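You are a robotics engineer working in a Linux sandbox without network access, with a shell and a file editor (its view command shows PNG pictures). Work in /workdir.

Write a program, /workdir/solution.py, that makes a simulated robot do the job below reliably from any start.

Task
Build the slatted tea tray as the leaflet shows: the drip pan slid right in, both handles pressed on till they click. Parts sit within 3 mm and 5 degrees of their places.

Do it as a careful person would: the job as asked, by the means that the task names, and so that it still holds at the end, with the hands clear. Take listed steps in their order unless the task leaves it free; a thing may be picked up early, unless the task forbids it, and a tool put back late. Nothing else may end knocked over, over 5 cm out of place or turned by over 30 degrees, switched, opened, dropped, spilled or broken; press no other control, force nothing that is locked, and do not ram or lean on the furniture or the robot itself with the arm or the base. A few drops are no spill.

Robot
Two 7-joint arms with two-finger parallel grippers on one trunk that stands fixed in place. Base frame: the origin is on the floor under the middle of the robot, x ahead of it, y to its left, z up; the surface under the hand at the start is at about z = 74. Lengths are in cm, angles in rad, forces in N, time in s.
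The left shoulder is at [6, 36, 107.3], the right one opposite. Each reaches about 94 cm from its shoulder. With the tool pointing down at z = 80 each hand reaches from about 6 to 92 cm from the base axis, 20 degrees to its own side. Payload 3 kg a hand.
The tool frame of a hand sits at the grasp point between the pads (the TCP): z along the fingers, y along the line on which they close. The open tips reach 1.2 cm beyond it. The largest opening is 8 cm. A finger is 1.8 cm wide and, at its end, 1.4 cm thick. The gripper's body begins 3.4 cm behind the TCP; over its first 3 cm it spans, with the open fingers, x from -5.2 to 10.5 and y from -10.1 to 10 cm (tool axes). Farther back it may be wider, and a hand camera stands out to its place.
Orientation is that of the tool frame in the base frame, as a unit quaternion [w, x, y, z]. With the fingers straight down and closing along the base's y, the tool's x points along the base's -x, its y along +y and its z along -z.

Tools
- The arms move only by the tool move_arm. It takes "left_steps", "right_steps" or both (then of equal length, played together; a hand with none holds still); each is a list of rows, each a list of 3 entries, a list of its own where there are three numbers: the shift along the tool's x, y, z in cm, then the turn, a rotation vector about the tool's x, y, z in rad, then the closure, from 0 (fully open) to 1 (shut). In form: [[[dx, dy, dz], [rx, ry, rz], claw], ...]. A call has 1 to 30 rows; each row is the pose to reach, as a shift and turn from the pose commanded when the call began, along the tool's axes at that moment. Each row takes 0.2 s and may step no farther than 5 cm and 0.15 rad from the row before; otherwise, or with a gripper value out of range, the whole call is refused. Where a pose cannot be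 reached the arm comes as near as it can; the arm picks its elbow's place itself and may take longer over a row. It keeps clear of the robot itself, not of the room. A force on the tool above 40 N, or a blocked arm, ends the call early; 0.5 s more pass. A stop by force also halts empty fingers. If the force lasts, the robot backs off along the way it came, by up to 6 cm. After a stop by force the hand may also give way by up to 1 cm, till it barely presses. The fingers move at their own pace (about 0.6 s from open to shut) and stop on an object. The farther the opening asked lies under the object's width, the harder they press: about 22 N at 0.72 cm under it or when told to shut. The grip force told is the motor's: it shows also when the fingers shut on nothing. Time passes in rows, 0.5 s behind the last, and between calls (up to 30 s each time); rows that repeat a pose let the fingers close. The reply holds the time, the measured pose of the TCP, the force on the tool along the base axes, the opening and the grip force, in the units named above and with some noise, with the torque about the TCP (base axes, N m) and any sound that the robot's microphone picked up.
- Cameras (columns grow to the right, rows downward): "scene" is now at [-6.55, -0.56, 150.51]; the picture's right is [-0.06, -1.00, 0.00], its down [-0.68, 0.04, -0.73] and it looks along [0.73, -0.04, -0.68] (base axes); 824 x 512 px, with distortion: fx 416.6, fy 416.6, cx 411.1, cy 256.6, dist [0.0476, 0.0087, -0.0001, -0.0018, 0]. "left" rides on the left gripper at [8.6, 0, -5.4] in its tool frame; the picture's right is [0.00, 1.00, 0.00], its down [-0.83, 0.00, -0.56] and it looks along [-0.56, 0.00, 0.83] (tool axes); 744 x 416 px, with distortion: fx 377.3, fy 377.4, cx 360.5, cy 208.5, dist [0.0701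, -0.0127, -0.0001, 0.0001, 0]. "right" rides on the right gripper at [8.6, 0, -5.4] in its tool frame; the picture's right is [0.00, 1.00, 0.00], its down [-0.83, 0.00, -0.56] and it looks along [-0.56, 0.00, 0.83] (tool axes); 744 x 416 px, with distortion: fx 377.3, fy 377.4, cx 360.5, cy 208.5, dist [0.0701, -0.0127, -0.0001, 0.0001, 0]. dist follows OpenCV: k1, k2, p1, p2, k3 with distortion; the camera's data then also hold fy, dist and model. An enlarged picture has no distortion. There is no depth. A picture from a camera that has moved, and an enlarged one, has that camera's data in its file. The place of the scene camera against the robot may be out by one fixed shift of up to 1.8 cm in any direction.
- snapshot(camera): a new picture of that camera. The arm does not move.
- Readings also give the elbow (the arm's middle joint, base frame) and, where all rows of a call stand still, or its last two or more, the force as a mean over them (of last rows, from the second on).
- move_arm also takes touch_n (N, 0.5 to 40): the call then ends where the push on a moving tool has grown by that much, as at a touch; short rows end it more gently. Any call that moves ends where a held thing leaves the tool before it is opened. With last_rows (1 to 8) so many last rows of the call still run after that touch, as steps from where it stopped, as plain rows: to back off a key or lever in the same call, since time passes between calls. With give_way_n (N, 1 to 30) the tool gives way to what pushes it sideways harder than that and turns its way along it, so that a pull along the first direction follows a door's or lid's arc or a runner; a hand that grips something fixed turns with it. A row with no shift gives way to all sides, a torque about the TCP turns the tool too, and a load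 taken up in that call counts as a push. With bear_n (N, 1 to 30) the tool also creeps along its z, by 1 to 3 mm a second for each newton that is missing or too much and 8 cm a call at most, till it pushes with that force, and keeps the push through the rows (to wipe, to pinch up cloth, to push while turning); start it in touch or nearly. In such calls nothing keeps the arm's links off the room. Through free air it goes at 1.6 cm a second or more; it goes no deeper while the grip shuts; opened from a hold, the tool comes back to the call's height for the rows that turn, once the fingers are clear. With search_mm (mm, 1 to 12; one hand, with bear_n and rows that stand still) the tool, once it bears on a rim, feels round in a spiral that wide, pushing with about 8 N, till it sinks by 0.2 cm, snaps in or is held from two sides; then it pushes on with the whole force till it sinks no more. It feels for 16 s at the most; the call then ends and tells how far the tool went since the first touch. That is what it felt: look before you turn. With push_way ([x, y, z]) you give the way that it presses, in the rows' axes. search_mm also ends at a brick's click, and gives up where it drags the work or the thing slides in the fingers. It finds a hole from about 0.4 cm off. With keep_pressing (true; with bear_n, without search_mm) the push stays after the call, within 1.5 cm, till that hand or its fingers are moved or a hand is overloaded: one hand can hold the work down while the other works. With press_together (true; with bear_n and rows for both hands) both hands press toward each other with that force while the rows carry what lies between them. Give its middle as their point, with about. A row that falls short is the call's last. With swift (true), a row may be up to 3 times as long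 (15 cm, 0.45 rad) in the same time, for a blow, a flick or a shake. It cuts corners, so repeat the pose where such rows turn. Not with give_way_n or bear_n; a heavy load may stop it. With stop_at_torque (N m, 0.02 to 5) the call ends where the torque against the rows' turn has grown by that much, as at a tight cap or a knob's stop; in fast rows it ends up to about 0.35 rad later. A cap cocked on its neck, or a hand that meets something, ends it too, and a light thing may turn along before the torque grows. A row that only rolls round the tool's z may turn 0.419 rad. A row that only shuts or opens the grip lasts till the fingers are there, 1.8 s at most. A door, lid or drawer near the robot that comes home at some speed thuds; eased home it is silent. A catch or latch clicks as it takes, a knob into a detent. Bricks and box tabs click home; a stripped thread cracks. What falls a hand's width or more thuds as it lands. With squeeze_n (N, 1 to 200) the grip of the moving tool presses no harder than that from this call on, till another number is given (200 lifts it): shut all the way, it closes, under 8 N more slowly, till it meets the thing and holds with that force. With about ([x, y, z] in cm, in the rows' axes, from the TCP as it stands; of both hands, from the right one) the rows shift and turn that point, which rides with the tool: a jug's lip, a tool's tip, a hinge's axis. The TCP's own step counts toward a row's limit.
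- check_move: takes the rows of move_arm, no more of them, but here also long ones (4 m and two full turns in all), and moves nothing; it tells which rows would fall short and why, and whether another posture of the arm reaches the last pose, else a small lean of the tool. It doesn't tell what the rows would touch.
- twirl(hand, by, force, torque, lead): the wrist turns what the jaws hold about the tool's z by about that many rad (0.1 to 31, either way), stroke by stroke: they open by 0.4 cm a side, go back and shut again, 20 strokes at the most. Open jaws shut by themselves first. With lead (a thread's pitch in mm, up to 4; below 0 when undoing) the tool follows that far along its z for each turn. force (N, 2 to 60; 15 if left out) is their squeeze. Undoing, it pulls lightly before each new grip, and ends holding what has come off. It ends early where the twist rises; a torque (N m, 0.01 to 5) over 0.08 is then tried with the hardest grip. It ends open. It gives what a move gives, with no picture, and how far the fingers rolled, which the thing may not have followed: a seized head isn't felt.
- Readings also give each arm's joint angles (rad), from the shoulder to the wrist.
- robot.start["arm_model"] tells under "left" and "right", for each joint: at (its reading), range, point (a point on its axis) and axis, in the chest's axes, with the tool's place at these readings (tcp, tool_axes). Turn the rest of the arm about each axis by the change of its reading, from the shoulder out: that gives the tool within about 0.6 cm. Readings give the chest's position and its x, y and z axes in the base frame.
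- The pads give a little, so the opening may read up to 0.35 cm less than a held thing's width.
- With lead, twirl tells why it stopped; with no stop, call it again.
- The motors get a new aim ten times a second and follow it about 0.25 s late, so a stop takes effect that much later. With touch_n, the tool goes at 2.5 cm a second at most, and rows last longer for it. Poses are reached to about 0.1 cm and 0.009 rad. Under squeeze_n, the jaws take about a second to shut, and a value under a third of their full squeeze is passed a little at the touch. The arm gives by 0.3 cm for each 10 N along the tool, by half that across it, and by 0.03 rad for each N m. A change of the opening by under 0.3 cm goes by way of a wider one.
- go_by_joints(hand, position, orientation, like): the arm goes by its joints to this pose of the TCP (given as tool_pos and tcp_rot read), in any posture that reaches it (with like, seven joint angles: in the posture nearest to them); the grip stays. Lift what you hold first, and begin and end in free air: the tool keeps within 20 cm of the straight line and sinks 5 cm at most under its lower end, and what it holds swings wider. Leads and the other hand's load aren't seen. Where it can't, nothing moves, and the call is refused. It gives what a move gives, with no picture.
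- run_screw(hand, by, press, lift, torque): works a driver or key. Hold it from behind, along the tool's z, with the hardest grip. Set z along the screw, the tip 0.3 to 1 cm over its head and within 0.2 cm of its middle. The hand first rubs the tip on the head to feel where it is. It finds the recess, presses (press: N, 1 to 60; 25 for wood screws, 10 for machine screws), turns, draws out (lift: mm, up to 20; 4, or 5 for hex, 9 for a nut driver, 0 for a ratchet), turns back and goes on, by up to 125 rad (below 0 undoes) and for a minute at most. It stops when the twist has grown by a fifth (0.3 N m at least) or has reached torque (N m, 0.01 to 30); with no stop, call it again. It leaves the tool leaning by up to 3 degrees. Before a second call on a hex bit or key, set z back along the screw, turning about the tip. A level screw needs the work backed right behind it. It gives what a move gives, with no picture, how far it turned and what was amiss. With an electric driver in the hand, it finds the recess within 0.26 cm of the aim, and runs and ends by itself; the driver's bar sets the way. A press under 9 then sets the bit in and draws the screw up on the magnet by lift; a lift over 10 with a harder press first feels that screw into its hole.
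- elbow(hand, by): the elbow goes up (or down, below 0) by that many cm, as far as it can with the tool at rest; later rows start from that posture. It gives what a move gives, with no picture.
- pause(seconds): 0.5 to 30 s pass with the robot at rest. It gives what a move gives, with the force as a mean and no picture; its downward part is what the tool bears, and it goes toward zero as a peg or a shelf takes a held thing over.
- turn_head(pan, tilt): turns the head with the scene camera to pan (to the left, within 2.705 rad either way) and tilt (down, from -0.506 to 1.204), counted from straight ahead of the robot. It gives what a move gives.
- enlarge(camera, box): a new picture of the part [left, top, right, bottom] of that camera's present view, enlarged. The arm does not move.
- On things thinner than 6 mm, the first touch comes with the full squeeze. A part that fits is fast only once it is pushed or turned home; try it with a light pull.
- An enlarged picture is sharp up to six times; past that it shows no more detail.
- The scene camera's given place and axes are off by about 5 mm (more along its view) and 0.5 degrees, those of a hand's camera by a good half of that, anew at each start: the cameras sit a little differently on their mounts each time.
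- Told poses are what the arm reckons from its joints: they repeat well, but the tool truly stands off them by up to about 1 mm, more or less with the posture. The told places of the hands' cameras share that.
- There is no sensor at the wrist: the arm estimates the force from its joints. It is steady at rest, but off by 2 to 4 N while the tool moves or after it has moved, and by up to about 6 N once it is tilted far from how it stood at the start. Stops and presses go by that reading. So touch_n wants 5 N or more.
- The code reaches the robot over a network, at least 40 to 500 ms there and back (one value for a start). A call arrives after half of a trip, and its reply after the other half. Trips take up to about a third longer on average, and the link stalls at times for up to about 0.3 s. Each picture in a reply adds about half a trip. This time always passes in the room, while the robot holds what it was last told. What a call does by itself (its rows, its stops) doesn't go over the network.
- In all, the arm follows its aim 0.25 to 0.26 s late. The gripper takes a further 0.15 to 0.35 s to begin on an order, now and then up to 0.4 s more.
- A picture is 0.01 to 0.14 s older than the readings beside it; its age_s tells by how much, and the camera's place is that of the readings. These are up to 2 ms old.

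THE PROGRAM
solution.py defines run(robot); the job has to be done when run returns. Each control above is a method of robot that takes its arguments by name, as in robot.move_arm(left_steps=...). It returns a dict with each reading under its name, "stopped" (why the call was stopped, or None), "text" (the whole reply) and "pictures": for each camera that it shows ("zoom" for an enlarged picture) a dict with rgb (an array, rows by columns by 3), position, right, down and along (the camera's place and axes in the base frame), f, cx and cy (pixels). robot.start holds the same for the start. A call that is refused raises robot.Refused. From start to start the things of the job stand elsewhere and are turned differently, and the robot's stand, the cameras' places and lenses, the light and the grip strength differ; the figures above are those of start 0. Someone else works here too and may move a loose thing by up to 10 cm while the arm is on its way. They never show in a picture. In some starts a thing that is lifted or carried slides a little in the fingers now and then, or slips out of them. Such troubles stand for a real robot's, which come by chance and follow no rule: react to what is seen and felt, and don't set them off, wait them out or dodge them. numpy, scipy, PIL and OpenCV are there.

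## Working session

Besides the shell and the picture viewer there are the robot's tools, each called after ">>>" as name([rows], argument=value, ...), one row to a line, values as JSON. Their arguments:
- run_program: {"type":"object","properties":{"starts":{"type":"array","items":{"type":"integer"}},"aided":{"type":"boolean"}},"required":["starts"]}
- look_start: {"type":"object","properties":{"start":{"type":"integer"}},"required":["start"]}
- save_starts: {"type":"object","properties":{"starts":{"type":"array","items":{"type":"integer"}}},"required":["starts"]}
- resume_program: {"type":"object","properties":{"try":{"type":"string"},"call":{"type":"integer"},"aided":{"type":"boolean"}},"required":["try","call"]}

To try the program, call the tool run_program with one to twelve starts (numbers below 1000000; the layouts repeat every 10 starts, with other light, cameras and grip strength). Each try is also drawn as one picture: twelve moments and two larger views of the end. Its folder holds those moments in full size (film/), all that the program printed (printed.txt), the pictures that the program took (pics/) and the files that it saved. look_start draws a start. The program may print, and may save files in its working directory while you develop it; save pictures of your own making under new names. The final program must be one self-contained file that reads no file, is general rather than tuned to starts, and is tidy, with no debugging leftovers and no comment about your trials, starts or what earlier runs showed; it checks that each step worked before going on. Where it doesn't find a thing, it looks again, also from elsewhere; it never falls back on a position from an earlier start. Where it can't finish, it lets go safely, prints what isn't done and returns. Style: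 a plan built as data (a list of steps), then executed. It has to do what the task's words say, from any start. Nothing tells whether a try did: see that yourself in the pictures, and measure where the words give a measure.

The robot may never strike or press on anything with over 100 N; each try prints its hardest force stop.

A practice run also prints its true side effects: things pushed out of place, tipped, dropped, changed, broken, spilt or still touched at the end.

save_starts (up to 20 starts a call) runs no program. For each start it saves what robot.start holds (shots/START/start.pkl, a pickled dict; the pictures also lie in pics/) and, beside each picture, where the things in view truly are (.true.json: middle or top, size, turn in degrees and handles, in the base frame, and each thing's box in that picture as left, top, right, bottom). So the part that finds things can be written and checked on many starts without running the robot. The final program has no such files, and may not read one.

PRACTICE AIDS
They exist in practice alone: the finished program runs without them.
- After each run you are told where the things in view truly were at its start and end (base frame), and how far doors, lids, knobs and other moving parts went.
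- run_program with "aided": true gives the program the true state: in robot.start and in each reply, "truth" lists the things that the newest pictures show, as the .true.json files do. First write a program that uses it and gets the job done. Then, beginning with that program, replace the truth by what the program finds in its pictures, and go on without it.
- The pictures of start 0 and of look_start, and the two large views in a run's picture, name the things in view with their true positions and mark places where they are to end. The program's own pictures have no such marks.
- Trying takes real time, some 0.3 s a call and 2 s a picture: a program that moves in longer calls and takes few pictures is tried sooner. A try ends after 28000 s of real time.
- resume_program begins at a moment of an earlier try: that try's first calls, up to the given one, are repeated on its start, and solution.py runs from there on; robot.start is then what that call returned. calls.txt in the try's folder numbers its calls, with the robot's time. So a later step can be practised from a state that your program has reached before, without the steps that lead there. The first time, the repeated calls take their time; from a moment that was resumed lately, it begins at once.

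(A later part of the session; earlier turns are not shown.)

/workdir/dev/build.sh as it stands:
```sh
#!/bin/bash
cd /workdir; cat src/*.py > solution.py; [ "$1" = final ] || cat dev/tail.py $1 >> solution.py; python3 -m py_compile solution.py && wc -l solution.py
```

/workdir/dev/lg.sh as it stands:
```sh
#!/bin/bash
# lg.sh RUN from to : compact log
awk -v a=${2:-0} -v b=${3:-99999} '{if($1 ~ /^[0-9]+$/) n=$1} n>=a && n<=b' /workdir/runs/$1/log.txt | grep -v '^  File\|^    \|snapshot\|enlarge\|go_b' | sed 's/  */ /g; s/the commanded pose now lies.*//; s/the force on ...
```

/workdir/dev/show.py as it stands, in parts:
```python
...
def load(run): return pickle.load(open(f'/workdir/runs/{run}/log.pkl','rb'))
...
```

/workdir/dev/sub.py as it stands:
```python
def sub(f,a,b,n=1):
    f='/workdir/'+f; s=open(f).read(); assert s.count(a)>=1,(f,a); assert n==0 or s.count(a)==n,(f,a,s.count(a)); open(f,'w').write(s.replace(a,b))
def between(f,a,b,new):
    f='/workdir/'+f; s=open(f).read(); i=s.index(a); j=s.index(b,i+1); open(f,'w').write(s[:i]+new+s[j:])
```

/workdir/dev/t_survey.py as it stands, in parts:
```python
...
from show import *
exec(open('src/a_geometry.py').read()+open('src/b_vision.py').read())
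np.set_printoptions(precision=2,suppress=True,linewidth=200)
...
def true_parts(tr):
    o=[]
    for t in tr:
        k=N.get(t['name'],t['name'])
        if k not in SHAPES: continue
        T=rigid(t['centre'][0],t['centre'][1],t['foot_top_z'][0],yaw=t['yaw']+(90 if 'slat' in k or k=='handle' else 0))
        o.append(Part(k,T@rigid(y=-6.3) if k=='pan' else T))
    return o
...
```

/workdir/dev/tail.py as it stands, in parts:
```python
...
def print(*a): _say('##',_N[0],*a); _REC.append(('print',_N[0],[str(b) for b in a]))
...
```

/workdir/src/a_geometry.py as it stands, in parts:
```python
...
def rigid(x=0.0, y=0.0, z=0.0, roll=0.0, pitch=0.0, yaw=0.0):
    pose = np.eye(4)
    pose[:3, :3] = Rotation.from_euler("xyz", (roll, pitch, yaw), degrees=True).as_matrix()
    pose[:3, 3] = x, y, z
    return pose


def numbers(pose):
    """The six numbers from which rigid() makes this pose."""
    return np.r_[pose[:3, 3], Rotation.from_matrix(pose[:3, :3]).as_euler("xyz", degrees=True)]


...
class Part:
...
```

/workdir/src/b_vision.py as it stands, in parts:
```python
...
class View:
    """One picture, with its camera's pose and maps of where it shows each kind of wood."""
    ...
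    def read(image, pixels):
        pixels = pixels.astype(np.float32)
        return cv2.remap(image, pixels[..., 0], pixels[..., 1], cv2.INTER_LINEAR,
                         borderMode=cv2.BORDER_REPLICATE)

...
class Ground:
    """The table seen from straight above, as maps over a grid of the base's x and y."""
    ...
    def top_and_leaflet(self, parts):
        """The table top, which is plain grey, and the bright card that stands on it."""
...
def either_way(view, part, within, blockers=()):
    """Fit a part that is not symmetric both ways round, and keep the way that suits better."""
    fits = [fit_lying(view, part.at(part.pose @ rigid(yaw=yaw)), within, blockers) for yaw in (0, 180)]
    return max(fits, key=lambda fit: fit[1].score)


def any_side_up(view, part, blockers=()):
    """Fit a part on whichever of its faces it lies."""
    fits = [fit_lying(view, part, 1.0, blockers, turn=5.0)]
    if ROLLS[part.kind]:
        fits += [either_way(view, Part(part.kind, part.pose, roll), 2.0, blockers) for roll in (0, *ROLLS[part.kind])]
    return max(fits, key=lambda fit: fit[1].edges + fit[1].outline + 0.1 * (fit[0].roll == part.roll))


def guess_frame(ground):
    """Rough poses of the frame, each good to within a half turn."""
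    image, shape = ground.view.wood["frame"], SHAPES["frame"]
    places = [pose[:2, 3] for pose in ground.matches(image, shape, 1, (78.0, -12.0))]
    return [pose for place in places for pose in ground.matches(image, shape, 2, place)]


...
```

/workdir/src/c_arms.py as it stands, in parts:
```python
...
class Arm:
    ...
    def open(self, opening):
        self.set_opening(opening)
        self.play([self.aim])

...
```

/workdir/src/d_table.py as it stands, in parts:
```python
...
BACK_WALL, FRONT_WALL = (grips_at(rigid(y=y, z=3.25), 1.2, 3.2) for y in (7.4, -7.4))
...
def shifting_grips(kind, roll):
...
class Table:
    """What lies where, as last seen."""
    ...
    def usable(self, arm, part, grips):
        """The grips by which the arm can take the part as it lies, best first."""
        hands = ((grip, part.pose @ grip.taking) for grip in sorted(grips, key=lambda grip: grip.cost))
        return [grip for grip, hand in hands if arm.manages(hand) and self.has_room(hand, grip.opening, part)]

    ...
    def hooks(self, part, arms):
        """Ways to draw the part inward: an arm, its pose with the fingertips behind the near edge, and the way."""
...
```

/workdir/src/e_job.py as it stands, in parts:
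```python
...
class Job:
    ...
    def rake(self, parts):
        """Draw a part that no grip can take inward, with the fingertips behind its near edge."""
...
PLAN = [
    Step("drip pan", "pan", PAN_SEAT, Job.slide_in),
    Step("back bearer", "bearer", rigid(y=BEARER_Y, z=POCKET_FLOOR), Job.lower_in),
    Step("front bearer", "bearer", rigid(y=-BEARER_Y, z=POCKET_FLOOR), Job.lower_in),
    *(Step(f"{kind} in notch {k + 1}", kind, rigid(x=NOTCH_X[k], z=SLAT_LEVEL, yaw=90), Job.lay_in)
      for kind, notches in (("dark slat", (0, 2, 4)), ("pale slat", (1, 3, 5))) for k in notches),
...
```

```bash
cd /workdir && sed -n 290,560p src/e_job.py; cat dev/tail.py; cat dev/t_turn.py; cat dev/x_exp.py
```

```text
                outlines = (hull(carry(move.goal, corners(block))) for block in room)
                self.set_aside(blockers, np.any([self.table.ground.cells(o) for o in outlines], axis=0))
            elif move.grip:
                self.shift(move)
            elif np.isfinite(move.cost):
                return self.recheck()
            else:
                self.rake([self.frame])
        raise Trouble("the frame could not be brought to its place")

    def sliding_costs(self, poses, strict):
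        arm, slack = self.right, 2.5 if strict else 1.2
        pans = [part for part in self.table.loose if part.kind == "pan"]
        grips = [grip for pan in pans for grip in self.table.usable(arm, pan, FITTING_GRIPS["pan"])] or PANEL_GRIPS
        fine = np.any([arm.manages(poses @ PAN_START @ grip.held, slack) & arm.manages(poses @ PAN_SEAT @ grip.held, slack)
                       for grip in grips], axis=0)
        fine &= self.table.ground.under(self.top, (poses @ PAN_START @ rigid(y=3.0))[:, :3, 3])
        return np.where(fine, by_the_door(poses @ PAN_START), np.inf)

    def laying_costs(self, poses, strict):
        seats = np.array([poses @ step.seat @ rigid(z=2.0) for step in self.plan if step.kind != "pan"])
        slack = self.right.slack(seats).min(0)
        between_hands = 0.3 * np.maximum(poses[:, Y, 3] + 21.0, 0.0)
        costs = by_the_door(seats).max(0) + between_hands + 0.15 * np.maximum(5.0 - slack, 0.0)
        return np.where(slack > (2.5 if strict else 1.2), costs, np.inf)

    # -- fitting

    def bring(self, step, above):
        """Fetch the step's part and hold it at the pose above (in its seat's axes).

        Gives its seat, turned the way that the part is held, and the hand's pose in the part's axes.
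        """
        arm = self.right
        part, grips = self.fetch(step.kind)
        ways = [(grip, step.seat @ rigid(yaw=yaw)) for grip in grips
                for yaw in (0, 180) if yaw == 0 or part.kind != "pan"]
        ways = [(grip, seat) for grip, seat in ways if arm.manages(self.frame.pose @ seat @ above @ grip.held)]
        if not ways:
            raise Trouble(f"the {part.kind} cannot be turned the way that it has to go in")
        grip, seat = min(ways, key=lambda way: way[0].cost + 0.003 * (
            abs(arm.twist(part.pose @ way[0].held) - 30) + 2 * abs(arm.twist(self.frame.pose @ way[1] @ way[0].held) - 20)))
        self.pick(arm, part, grip)
        self.table.loose.remove(part)
        if part.kind != "pan" and grip.held[X, X] < 0:
            seat, held = seat @ rigid(yaw=180), rigid(yaw=180) @ grip.held
        else:
            held = grip.held
        goal = self.frame.pose @ seat @ above
        self.convey(arm, part, grip, goal @ held @ inv(grip.held))
        if part.kind == "pan":
            pose, merit = fit_held(arm.look(), part.shape, arm.pose @ inv(held))
            print("moving: held pan", numbers(held @ inv(arm.pose) @ pose), merit)
            return self.frame.pose @ seat, held
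        view = arm.look()
        pose, merit = fit_held(view, part.shape, arm.pose @ inv(held))
        print("moving: held", numbers(held @ inv(arm.pose) @ pose), merit)
        if merit < 0.5:
            raise Trouble(f"the {part.kind} is not in the fingers as it should be")
        self.locate_frame(view, 0.8, [(pose, part.shape.boxes)])
        return self.frame.pose @ seat, inv(pose) @ arm.pose

    def slide_in(self, step):
        arm = self.right
        for pan in [part for part in self.table.loose if part.kind == "pan" and part.overlaps(self.frame)]:
            x, y, _, _, _, yaw = numbers(inv(self.frame.pose @ step.seat) @ pan.pose)
            if abs(x) < 1.0 and abs(yaw) < 10.0 and y > -4.0:
                return self.pinch_home()
            if abs(x) < 4.0 and abs(yaw) < 30.0 and y < 0.0:
                self.draw_out(pan, y + 17.5)
        self.fetch("pan")
        self.stand_frame([FRAME_ROOM, PAN_ROOM], self.sliding_costs)
        self.view_slot(1.0)
        seat, held = self.bring(step, rigid(y=-16.0, z=1.5))
        self.load = None

        def at(y, z):
            return seat @ rigid(y=y, z=z) @ held

        arm.move(at(-15.2, -0.1), at(-13.2, 0.4), at(-12.0, 0.15), pace=0.3, touch_n=12.0)
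        arm.move(at(-3.6, 0.1), pace=0.6, touch_n=12.0)
        arm.open(2.6)
        self.pinch_home()

    def draw_out(self, pan, way):
        """Pull a pan that has stuck in the slot straight back."""
        arm = self.right
        for grip in self.table.usable(arm, pan, PANEL_GRIPS)[:1]:
            self.pick(arm, pan, grip)
            self.load = None
            arm.feel(rigid(*(-way * pan.pose[:3, Y])) @ raised(arm.aim, 0.5), pace=0.6, touch_n=15.0)
            arm.open(grip.opening)
            self.survey()

    def view_slot(self, within):
        view = self.look_at(self.right, self.frame.pose @ rigid(y=-4.0, z=3.0), 0.0, 24.0)
        self.locate_frame(view, within)
        return view

    def pinch_home(self):
        """Squeeze the pan's front against the frame's wall, which takes it right in."""
        arm = self.right
        self.view_slot(2.0)
        pinch = max((self.frame.pose @ grip.held for grip in PINCHES),
                    key=lambda pose: min(arm.slack(pose), 4.0) - 0.02 * abs(arm.twist(pose)))
        wide = rigid(*(-1.9 * self.frame.pose[:3, Y])) @ pinch
        arm.set_opening(WIDEST)
        self.travel(arm, raised(wide, 4.5))
        arm.move(wide, pinch, pace=0.6, touch_n=12.0)
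        arm.shut_on(2.4)
        arm.open(4.2)

    def lower_in(self, step):
        """A bearer goes in by one corner first, which finds the pocket's end and side for it."""
        arm = self.right
        self.stand_frame([FRAME_ROOM, FINGER_ROOM], self.laying_costs)
        seat, held = self.bring(step, rigid(x=-4.0, z=7.0))
        rim, side = WALL_TOP - POCKET_FLOOR, np.sign(arm.outward(seat) @ seat[:3, Y])

        def at(x, y, z, roll, pitch):
            corner = tilted((-9.69, -0.65 * side, 0), roll=roll * side, pitch=pitch)
            return seat @ rigid(x, y * side, rim + z) @ corner @ held

        arm.move(at(0.2, 0.25, 4.4, 0, 0), at(0.2, 0.25, 1.6, 15, -2.5), at(0.2, 0.25, 0.5, 15, -2.5), pace=1.0)
        arm.move(at(0.2, 0.25, -0.22, 15, -2.5), at(-0.16, 0.25, -0.22, 15, -2.5), at(-0.16, 0.25, -0.24, 15, 0),
                 at(-0.16, -0.15, -0.26, 15, 0), at(-0.16, -0.22, -0.35, 0, 0), pace=0.15)
        arm.feel(at(-0.14, -0.2, -rim - 0.1, 0, 0), pace=0.3, touch_n=8.0)
        arm.open(2.2)

    def lay_in(self, step):
        """A slat is let go between the walls and jogged by the loose fingers till it drops into its notches."""
        arm = self.right
        self.stand_frame([FRAME_ROOM, FINGER_ROOM], self.laying_costs)
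        seat, held = self.bring(step, rigid(x=-1.0, z=5.5))

        def at(x, y, z, pitch=0.0):
            return seat @ rigid(x, y, SLAT_HEIGHT + z) @ tilted((-6.7, 0, 0), pitch=pitch) @ held

        arm.move(at(0.25, 0, 2.0, -3.5), at(0.25, 0, 0.5, -3.5), pace=1.0)
        arm.move(at(0.25, 0, -0.4, -3.5), at(-0.12, 0, -0.4, -3.5), at(-0.12, 0, -0.55), pace=0.15)
        arm.open(1.65)
        arm.move(*(at(-0.12, y, -0.5) for y in (0.4, -0.4, 0.5, -0.5, 0.0)), pace=0.25)

    def press_on(self, step):
        """A handle is felt onto its dowels and pressed till it clicks."""
        arm = self.right
        self.stand_frame([FRAME_ROOM, FINGER_ROOM], self.laying_costs)
        seat, held = self.bring(step, rigid(x=-1.0, z=4.5))
        arm.move(raised(seat, 2.5) @ held, raised(seat, 1.4) @ held, pace=0.6)
        arm.play([arm.aim], bear_n=20.0, search_mm=4.0)
        arm.open(2.6)

    def click_home(self, step):
        """Press with the fingertips on handles that sit in place, till each of them has been heard to hold."""
        arm, handles = self.right, [other for other in (step, *self.done) if other.kind == "handle"]
        for handle, x in itertools.product(handles, (0.0, -1.5, 1.5)):
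            if self.link.clicks < len(handles):
                spots = [self.frame.pose @ handle.seat @ rigid(x, 0, HANDLE_HEIGHT + TIP, yaw=yaw) for yaw in (0, 180)]
                self.tap(min(spots, key=lambda spot: abs(arm.twist(spot) - 30)), 22.0, 1.2)
        if self.link.clicks < len(handles):
            raise Trouble("it has not clicked home")

    def offset(self, view, step):
        """How far a view shows the step's part from its seat, and how well it shows it."""
        seat, shape = self.frame.pose @ step.seat, SHAPES[step.kind]
        others = [part.solid() for part in [self.frame, *self.fitted] if not np.allclose(part.pose, seat)]
        pose = refine(view, shape, seat, {X: 0.2, Y: 0.1, Z: 0.2, PITCH: 1.0, YAW: 0.7}, others)
        return numbers(inv(seat) @ pose), likeness(view, shape, pose, others)

    def sits(self, step):
        """Whether a picture, taken from the side, shows the step's part in its seat."""
        arm, seat = self.right, self.frame.pose @ step.seat
        side = np.sign((self.frame.pose - seat)[:3, 3] @ seat[:3, Y]) * (-1 if step.kind == "pan" else 1)
        twist = 0.0 if arm.resting else arm.twist(arm.aim)
        if not arm.resting:
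            arm.move(raised(arm.aim, 4.0))
        arm.set_opening(WIDEST)
        view = self.look_at(arm, seat @ rigid(y=7.0 * side, z=1.0), twist, 22.0)
        self.locate_frame(view, 1.0, [(seat, SHAPES[step.kind].boxes)])
        off, like = self.offset(view, step)
        print("moving:", step.name, off.round(2), round(float(like.edges), 2))
        return like.edges > 0.62 and np.abs(off[:ROLL]).max() < 0.27 and np.abs(off[ROLL:]).max() < 2.5

    def recheck(self):
        """If the frame has been moved since the last step, see that all is still in place in it."""
        if self.done and (apart(self.frame.pose, self.checked) > 2.0 or turn_between(self.frame.pose, self.checked) > 6.0):
            for step in self.done:
                if not self.sits(step):
                    self.done.remove(step)
                    raise Trouble(f"the {step.name} has come out of its place")
            self.checked = self.frame.pose

    def tick_off(self, step):
        self.click_home(step)
        self.done.append(step)
        self.checked = self.frame.pose
        self.table = Table(self.table.ground, self.top, self.leaflet, self.frame, self.fitted, self.table.loose)

    def retrieve(self, kind):
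        if kind == "pan":
            view = self.view_slot(2.0)
            fits = [fit_lying(view, Part(kind, self.frame.pose @ rigid(y=-out) @ PAN_SEAT), 1.6, [self.frame.solid()])
                    for out in (0.0, 3.0, 6.0, 9.0)]
            pan, like = max(fits, key=lambda fit: fit[1].score)
            if like.score > 0.6:
                self.table.loose.append(pan)

    def take_stock(self, step):
        """With the hands free, see where everything lies, and go after the parts that are missing."""
        self.let_go()
        if self.scene_shift is None:
            self.get_bearings()
        self.survey()
        if step.kind in self.missing() and self.sits(step):
            self.tick_off(step)
        for kind in self.missing():
            self.retrieve(kind)

    def execute(self):
        """Work through the plan. After a trouble, take stock and go on with the first step that is not done."""
        troubles, afresh = collections.Counter(), True
        while self.pending and troubles[step := self.pending[0]] < ATTEMPTS:
            try:
                if afresh:
                    self.take_stock(step)
                if step in self.pending:
                    step.method(self, step)
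                    if not self.sits(step):
                        raise Trouble("it does not sit in its place")
                    self.tick_off(step)
                afresh = False
            except Trouble as trouble:
                print(f"{step.name}: {trouble}")
                troubles[step] += 1
                afresh = True

    def finish(self):
        """Leave the hands clear, and tell what is not done."""
        with contextlib.suppress(Trouble):
            if any(arm.held_width for arm in self.arms):
                self.let_go()
            for arm in self.arms:
                arm.rest(self.level + TRAVEL_HEIGHT)
        print("Not done: " + ", ".join(step.name for step in self.pending) if self.pending else "The tray is built.")


SLAT_LEVEL = POCKET_FLOOR + NOTCH_FLOOR
PLAN = [
    Step("drip pan", "pan", PAN_SEAT, Job.slide_in),
    Step("back bearer", "bearer", rigid(y=BEARER_Y, z=POCKET_FLOOR), Job.lower_in),
    Step("front bearer", "bearer", rigid(y=-BEARER_Y, z=POCKET_FLOOR), Job.lower_in),
    *(Step(f"{kind} in notch {k + 1}", kind, rigid(x=NOTCH_X[k], z=SLAT_LEVEL, yaw=90), Job.lay_in)
      for kind, notches in (("dark slat", (0, 2, 4)), ("pale slat", (1, 3, 5))) for k in notches),
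    Step("left handle", "handle", rigid(x=-DOWEL_X, z=WALL_TOP, yaw=90), Job.press_on),
    Step("right handle", "handle", rigid(x=DOWEL_X, z=WALL_TOP, yaw=90), Job.press_on),
]


def run(robot):
    job = Job(robot, PLAN)
    try:
        job.execute()
    finally:
        job.finish()


# ======== dev recorder (not part of the final program)
import pickle as _pk, time as _tm, traceback as _tb
_LOG=open('log.txt','w'); _REC=[]; _N=[0]
np.set_printoptions(precision=2,suppress=True,linewidth=250)
_print=print
_T0=_tm.time()
def _say(*a): _LOG.write(' '.join(str(b) for b in a)+'\n'); _LOG.flush()
def print(*a): _say('##',_N[0],*a); _REC.append(('print',_N[0],[str(b) for b in a]))
class _Rob:
    def __init__(s,r): s.r=r; s.start=r.start; s.Refused=r.Refused
    def __getattr__(s,name):
        def f(**k):
            _N[0]+=1
            try: rep=getattr(s.r,name)(**k)
            except s.Refused as e: _say(_N[0],name,'REFUSED',e); raise
            _REC.append(('call',_N[0],name,k,{a:({c:{x:y for x,y in p.items() if x!='rgb'} for c,p in b.items()} if a=='pictures' else b) for a,b in rep.items()}))
            h='left' if 'left_steps' in k or k.get('hand')=='left' else 'right'
            if name in('snapshot','enlarge'): _say(_N[0],name,k['camera'])
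            else:
                T=rigid(*rep[h+'_tool_pos']);T[:3,:3]=Rotation.from_quat(np.roll(rep[h+'_tcp_rot'],-1)).as_matrix()
                extra=[l for l in rep['text'].split('\n') if l and not l.startswith(('left_','right_','time_s','chest','head','truth','right joints allow','left joints allow'))]
                _say(_N[0],h[0],name[:4],len(k.get(h+'_steps',[])),{a:b for a,b in k.items() if not a.endswith('steps') and a not in('hand','position','orientation','like')} or '',numbers(T@TOOL),'w',rep[h+'_gripper_width'],'F',rep[h+'_force'],'t',rep['time_s'],rep['stopped'] or '',*[e[:200] for e in extra if e!=rep['stopped']])
            return rep
        return f
_View=View.__init__
def _vi(s,*a,**k): _View(s,*a,**k); s.n=_N[0]
View.__init__=_vi
_lk=likeness
def likeness(view,shape,pose,blockers=()):
    r=_lk(view,shape,pose,blockers); kind=[k if not r else (k,r) for k,v in SHAPES.items() for r in (0,*ROLLS[k]) if Part(k,None,r).shape is shape][0]
    _REC.append(('fit',view.n,kind,pose.copy(),view.pose.copy(),list(blockers),list(view.fingers),view.white,(r.edges,r.outline,r.ends,r.count)))
    if view.fingers and not _Q[0]: _say('   fit',view.n,kind,numbers(pose),np.array([r.edges,r.outline,r.ends]),r.count)
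    return r
_Q=[0]; _fh=fit_held
def fit_held(v,sh,p):
    _Q[0]=1; r=_fh(v,sh,p); _Q[0]=0; likeness(v,sh,r[0]); return r
_gb=Job.get_bearings
def _gb2(s): _gb(s); _say('   bearings level %.2f'%s.level,'mount',numbers(s.right.mount),numbers(s.left.mount),'shift',np.array(s.scene_shift),'frame',numbers(s.frame.pose))
Job.get_bearings=_gb2
_sv=Job.survey
def _sv2(s):
    _sv(s); _say('   survey real %d cpu %d frame'%(_tm.time()-_T0,_tm.process_time()),numbers(s.frame.pose)[[0,1,5]],*[p.kind[:6]+(str(p.roll) if p.roll else '')+str(numbers(p.pose)[[0,1,5]].round().astype(int).tolist()).replace(' ','') for p in s.table.loose])
    _REC.append(('state',_N[0],dict(level=s.level,shift=s.scene_shift,mount=s.right.mount,frame=s.frame.pose,done=len(s.done),whites=[a.white for a in s.arms])))
Job.survey=_sv2
_run=run
def run(robot):
    try: _run(_Rob(robot))
    except BaseException as e:
        _say(_tb.format_exc()); _print('EXC',repr(e)[:300],'at call',_N[0])
    finally:
        _pk.dump(_REC,open('rec.pkl','wb'))
        for r in _REC:
            if r[0]=='print' and not str(r[2][0]).startswith('moving'): _print(r[1],*r[2])
_as=any_side_up
def any_side_up(v,part,b=()):
    _Q[0]=1; n=len(_REC); r=_as(v,part,b); _Q[0]=0
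    sc={}
    for f in _REC[n:]: sc[f[2]]=max(sc.get(f[2],0),float(f[8][0]+f[8][1]))
    likeness(v,r[0].shape,r[0].pose,b); _say('   sides',{k if isinstance(k,str) else k[1]:round(x,2) for k,x in sc.items()}); return r
import sys,time; sys.path.insert(0,'dev')
from t_survey import true_parts,load,sheet
import glob,pickle
for f in sorted(glob.glob('src/*.py')): exec(open(f).read())
np.set_printoptions(precision=1,suppress=True,linewidth=200)
class R: Refused=KeyError
for k in map(int,sys.argv[1:] or range(10)):
    L={t:p for t,p,_ in load(f'004_start{k}')};tr=true_parts(L['truth']);r=R();r.start=pickle.load(open(f'shots/{k}/start.pkl','rb'))
    j=Job(r,PLAN);v=View(L['table']);g=Ground(v,74.)
    f=max([either_way(v,Part('frame',p),2.) for p in guess_frame(g)],key=lambda f:f[1].score)[0];v.pose=rigid(*(tr[0].pose-f.pose)[:3,3])@v.told
    t0=time.time();print(len(find_loose(g,collections.Counter(s.kind for s in PLAN),[tr[0]])),round(time.time()-t0,1))
    top,leaf=g.top_and_leaflet(tr);T=Table(g,top,leaf,tr[0],[],tr[1:]);print(k,T.front,g.y[top].min())
    for p in tr:
        h=next(T.hooks(p,j.arms),None); s=(h[0].side,numbers(h[1]),h[2]) if h else None
        if ROLLS[p.kind]:
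            p.roll=90;t0=time.time();m=T.quarter_turn(p,j.right);p.roll=0
            print(' ',p.kind,numbers(p.pose)[[0,1,5]],*((round(m.cost,1),numbers(m.goal),numbers(m.grip.held)[[0,4,5]],numbers(m.goal@m.grip.held)) if m.grip else ['none']),round(time.time()-t0,1),'hook',s and s[1][[0,1,4]])
        else: print(' ',p.kind,s)

def _near(job,kind,pose):
    ps=[p for p in job.table.loose if p.kind==kind]
    return min(ps,key=lambda p:apart(p.pose,pose)) if ps else None
def _right(job,kind,pose):
    for _ in range(4):
        p=_near(job,kind,pose); print('moving: found',p.roll,numbers(p.pose))
        try:
            if not p.roll:
                g=job.table.usable(job.right,p,shifting_grips(kind,0))[0]
                job.right.set_opening(2.6); job.travel(job.right,raised(p.pose@g.taking,7.5))
                s,l=any_side_up(job.right.look(),p)
                if not s.roll: return
                job.tipped=s; job.survey(); continue
            m=job.table.quarter_turn(p,job.right)
            if not m.grip: print('no turn'); job.rake([p]); continue
            print('moving: turn',numbers(m.goal),numbers(m.grip.held),numbers(m.goal@m.grip.held)); job.set_upright(m); pose=m.goal
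        except Trouble as t:
            print(t); job.let_go(); job.survey()
def _run(robot):
    job=Job(robot,PLAN); job.get_bearings(); job.survey(); arm=job.right
    if len([p for p in job.table.loose if p.kind=='pan' and p.pose[1,3]<-41]):
        for kind in ('pale slat','bearer'):
            m=min((job.table.quarter_turn(p,arm) for p in job.table.loose if p.kind==kind),key=lambda m:m.cost)
            print('moving: tip',m.cost,numbers(m.goal),numbers(m.grip.held),numbers(m.goal@m.grip.held))
            try: job.set_upright(m)
            except Trouble as t: print(t); job.let_go(); job.survey()
            _right(job,kind,m.goal)
        p,gs=job.fetch('handle'); job.pick(arm,p,gs[0]); arm.move(raised(arm.aim,2.5),raised(arm.aim,2.5)@rigid(roll=25)); arm.open(6.); job.survey()
        _right(job,'handle',p.pose)
    else:
        for ps in ([p for p in job.table.loose if p.kind=='pan'],sorted([p for p in job.table.loose if p.kind=='dark slat'],key=lambda p:-p.pose[0,3]),[job.frame]):
            try: job.rake(ps)
            except Trouble as t: print(t); job.let_go(); job.survey()
    job.finish()
```

```bash
cd /workdir && cat > dev/t_hook.py <<'E'
import sys,time; sys.path.insert(0,'dev')
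from t_survey import true_parts,load,sheet
import glob,pickle
for f in sorted(glob.glob('src/*.py')): exec(open(f).read())
np.set_printoptions(precision=1,suppress=True,linewidth=200)
class R: Refused=KeyError
for k in map(int,sys.argv[1:] or range(10)):
    L={t:p for t,p,_ in load(f'004_start{k}')};tr=true_parts(L['truth']);r=R();r.start=pickle.load(open(f'shots/{k}/start.pkl','rb'))
    j=Job(r,PLAN);v=View(L['table']);g=Ground(v,74.)
    f=max([either_way(v,Part('frame',p),2.) for p in guess_frame(g)],key=lambda f:f[1].score)[0];v.pose=rigid(*(tr[0].pose-f.pose)[:3,3])@v.told
    top,leaf=g.top_and_leaflet(tr);T=Table(g,top,leaf,tr[0],[],tr[1:])
    for p in tr[:2]:
        hs=list(T.hooks(p,j.arms)); print(k,p.kind,numbers(p.pose)[[0,1,5]],len(hs),hs and (hs[0][0].side,numbers(hs[0][1])), 'grips',[len(T.usable(a,p,BACK_WALL+FRONT_WALL if p.kind=='frame' else shifting_grips(p.kind,0))) for a in j.arms])
E
python3 dev/t_hook.py; dev/lg.sh 014_start31 1 400 | grep -n "##\|survey" | cut -c1-330
```

```text
0 frame [ 81.6  -9.5 -89. ] 34 ('right', array([ 76.8, -11.2,  78.2,   0. ,   0. ,  19.3])) grips [1, 0]
0 pan [ 87.1 -42.6  93. ] 15 ('right', array([ 77.1, -37.5,  75.7,   0. ,   0. ,  -5.4])) grips [4, 0]
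1 frame [  80.4   -7.  -102. ] 34 ('right', array([ 74. , -10.5,  78.2,   0. ,   0. ,  21.3])) grips [1, 1]
1 pan [  75.2  -35.1 -100. ] 19 ('right', array([ 77.9, -30.5,  75.7,   0. ,   0. ,  -0.3])) grips [6, 0]
2 frame [  80.8   -9.  -111. ] 31 ('right', array([ 73.7, -11.9,  78.2,   0. ,   0. ,  19.8])) grips [1, 0]
2 pan [  80.6  -31.  -171. ] 21 ('right', array([ 78.7, -33.7,  75.7,   0. ,   0. ,  -1.7])) grips [3, 0]
3 frame [ 81. -14. -81.] 29 ('right', array([ 76.3, -14.3,  78.2,   0. ,   0. ,  16.3])) grips [2, 0]
3 pan [ 76.5 -40.3 -93. ] 3 ('right', array([ 79.5, -34.4,  75.7,   0. ,   0. ,  86.6])) grips [5, 0]
4 frame [ 80.1 -10.1  78. ] 36 ('right', array([ 74.4, -12.1,  78.2,   0. ,   0. ,  19.3])) grips [1, 0]
4 pan [ 77.1 -39.5 -88. ] 20 ('right', array([ 80. , -33.5,  75.7,   0. ,   0. ,  -2.4])) grips [5, 0]
5 frame [  80.3  -16.2 -177. ] 27 ('right', array([ 72.9, -15.6,  78.2,   0. ,   0. ,  14.9])) grips [4, 0]
5 pan [  83.6  -38.2 -162. ] 14 ('right', array([ 83.1, -41.1,  75.7,   0. ,   0. ,  -6.5])) grips [3, 0]
6 frame [ 79.8 -12.4 -89. ] 34 ('right', array([ 75.1, -13.3,  78.2,   0. ,   0. ,  17.7])) grips [1, 0]
6 pan [ 75.7 -37.4 -86. ] 3 ('right', array([ 78.7, -31.4,  75.7,   0. ,   0. ,  89.3])) grips [5, 0]
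7 frame [ 81.7 -19.  -93. ] 27 ('right', array([ 77. , -17.8,  78.2,   0. ,   0. ,  12.7])) grips [1, 0]
7 pan [ 76.5 -44.7 -97. ] 8 ('right', array([ 78.2, -41.1,  75.7,   0. ,   0. , -11.4])) grips [4, 0]
8 frame [ 80.2 -14.5 -92. ] 29 ('right', array([ 75.5, -14.7,  78.2,   0. ,   0. ,  16.2])) grips [1, 0]
8 pan [ 81.  -43.6   7. ] 6 ('right', array([ 72.1, -32.5,  75.9,   0. , -15. ,  -0.9])) grips [4, 0]
9 frame [ 80.4 -10.9  99. ] 33 ('right', array([ 75.8, -12.2,  78.2,   0. ,   0. ,  18.6])) grips [2, 0]
9 pan [ 81.  -44.1 -10. ] 9 ('right', array([ 75.9, -34.9,  75.7,   0. ,   0. ,   0.1])) grips [6, 0]
34: survey real 90 cpu 10 frame [ 80.39 -7.02 -102.43] pale s[77,26,156] pan[75,-35,-100] pale s[65,9,3] dark s[93,21,164] bearer[59,-24,88] bearer[64,-36,99] dark s[83,13,1
35:## 32 drawing the pan nearer with the right hand
41: survey real 117 cpu 14 frame [ 80.39 -6.6 -103.17] pale s[77,26,156] pan[71,-31,-90] pale s[65,9,3] dark s[93,21,164] bearer[59,-24,88] bearer[64,-36,99] dark s[83,13,16
42:## 40 the dark slat cannot be moved from where it lies
43: survey real 125 cpu 17 frame [ 80.39 -6.6 -103.16] pale s[77,26,156] pale s[65,9,3] pan[71,-31,-90] bearer[59,-24,88] dark s[93,21,164] bearer[64,-36,99] dark s[83,13,16
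44:## 41 the frame cannot be moved from where it lies
45: survey real 132 cpu 21 frame [ 80.39 -6.6 -103.18] pale s[77,26,156] pan[71,-31,-90] pale s[65,9,3] bearer[59,-24,88] dark s[93,21,164] bearer[64,-36,99] dark s[83,13,16
46:## 42 Not done: drip pan, back bearer, front bearer, dark slat in notch 1, dark slat in notch 3, dark slat in notch 5, pale slat in notch 2, pale slat in notch 4, pale sl
```

```bash
cd /workdir && python3 - <<'E'
import sys; sys.path.insert(0,'/workdir/dev')
from sub import sub
sub('src/b_vision.py',"""    return max(fits, key=lambda fit: fit[1].edges + fit[1].outline + 0.1 * (fit[0].roll == part.roll))""",
"""    return max(fits, key=lambda fit: fit[1].edges + fit[1].outline
               + 0.1 * (fit[0].roll == part.roll) - 0.1 * (fit[0].roll == 180))""")
sub('src/e_job.py',"self.rake([self.frame])","self.rake([self.table.frame])")
E
dev/build.sh && python3 -c "import ast;ast.parse(open('solution.py').read())"
```

```text
1629 solution.py
```

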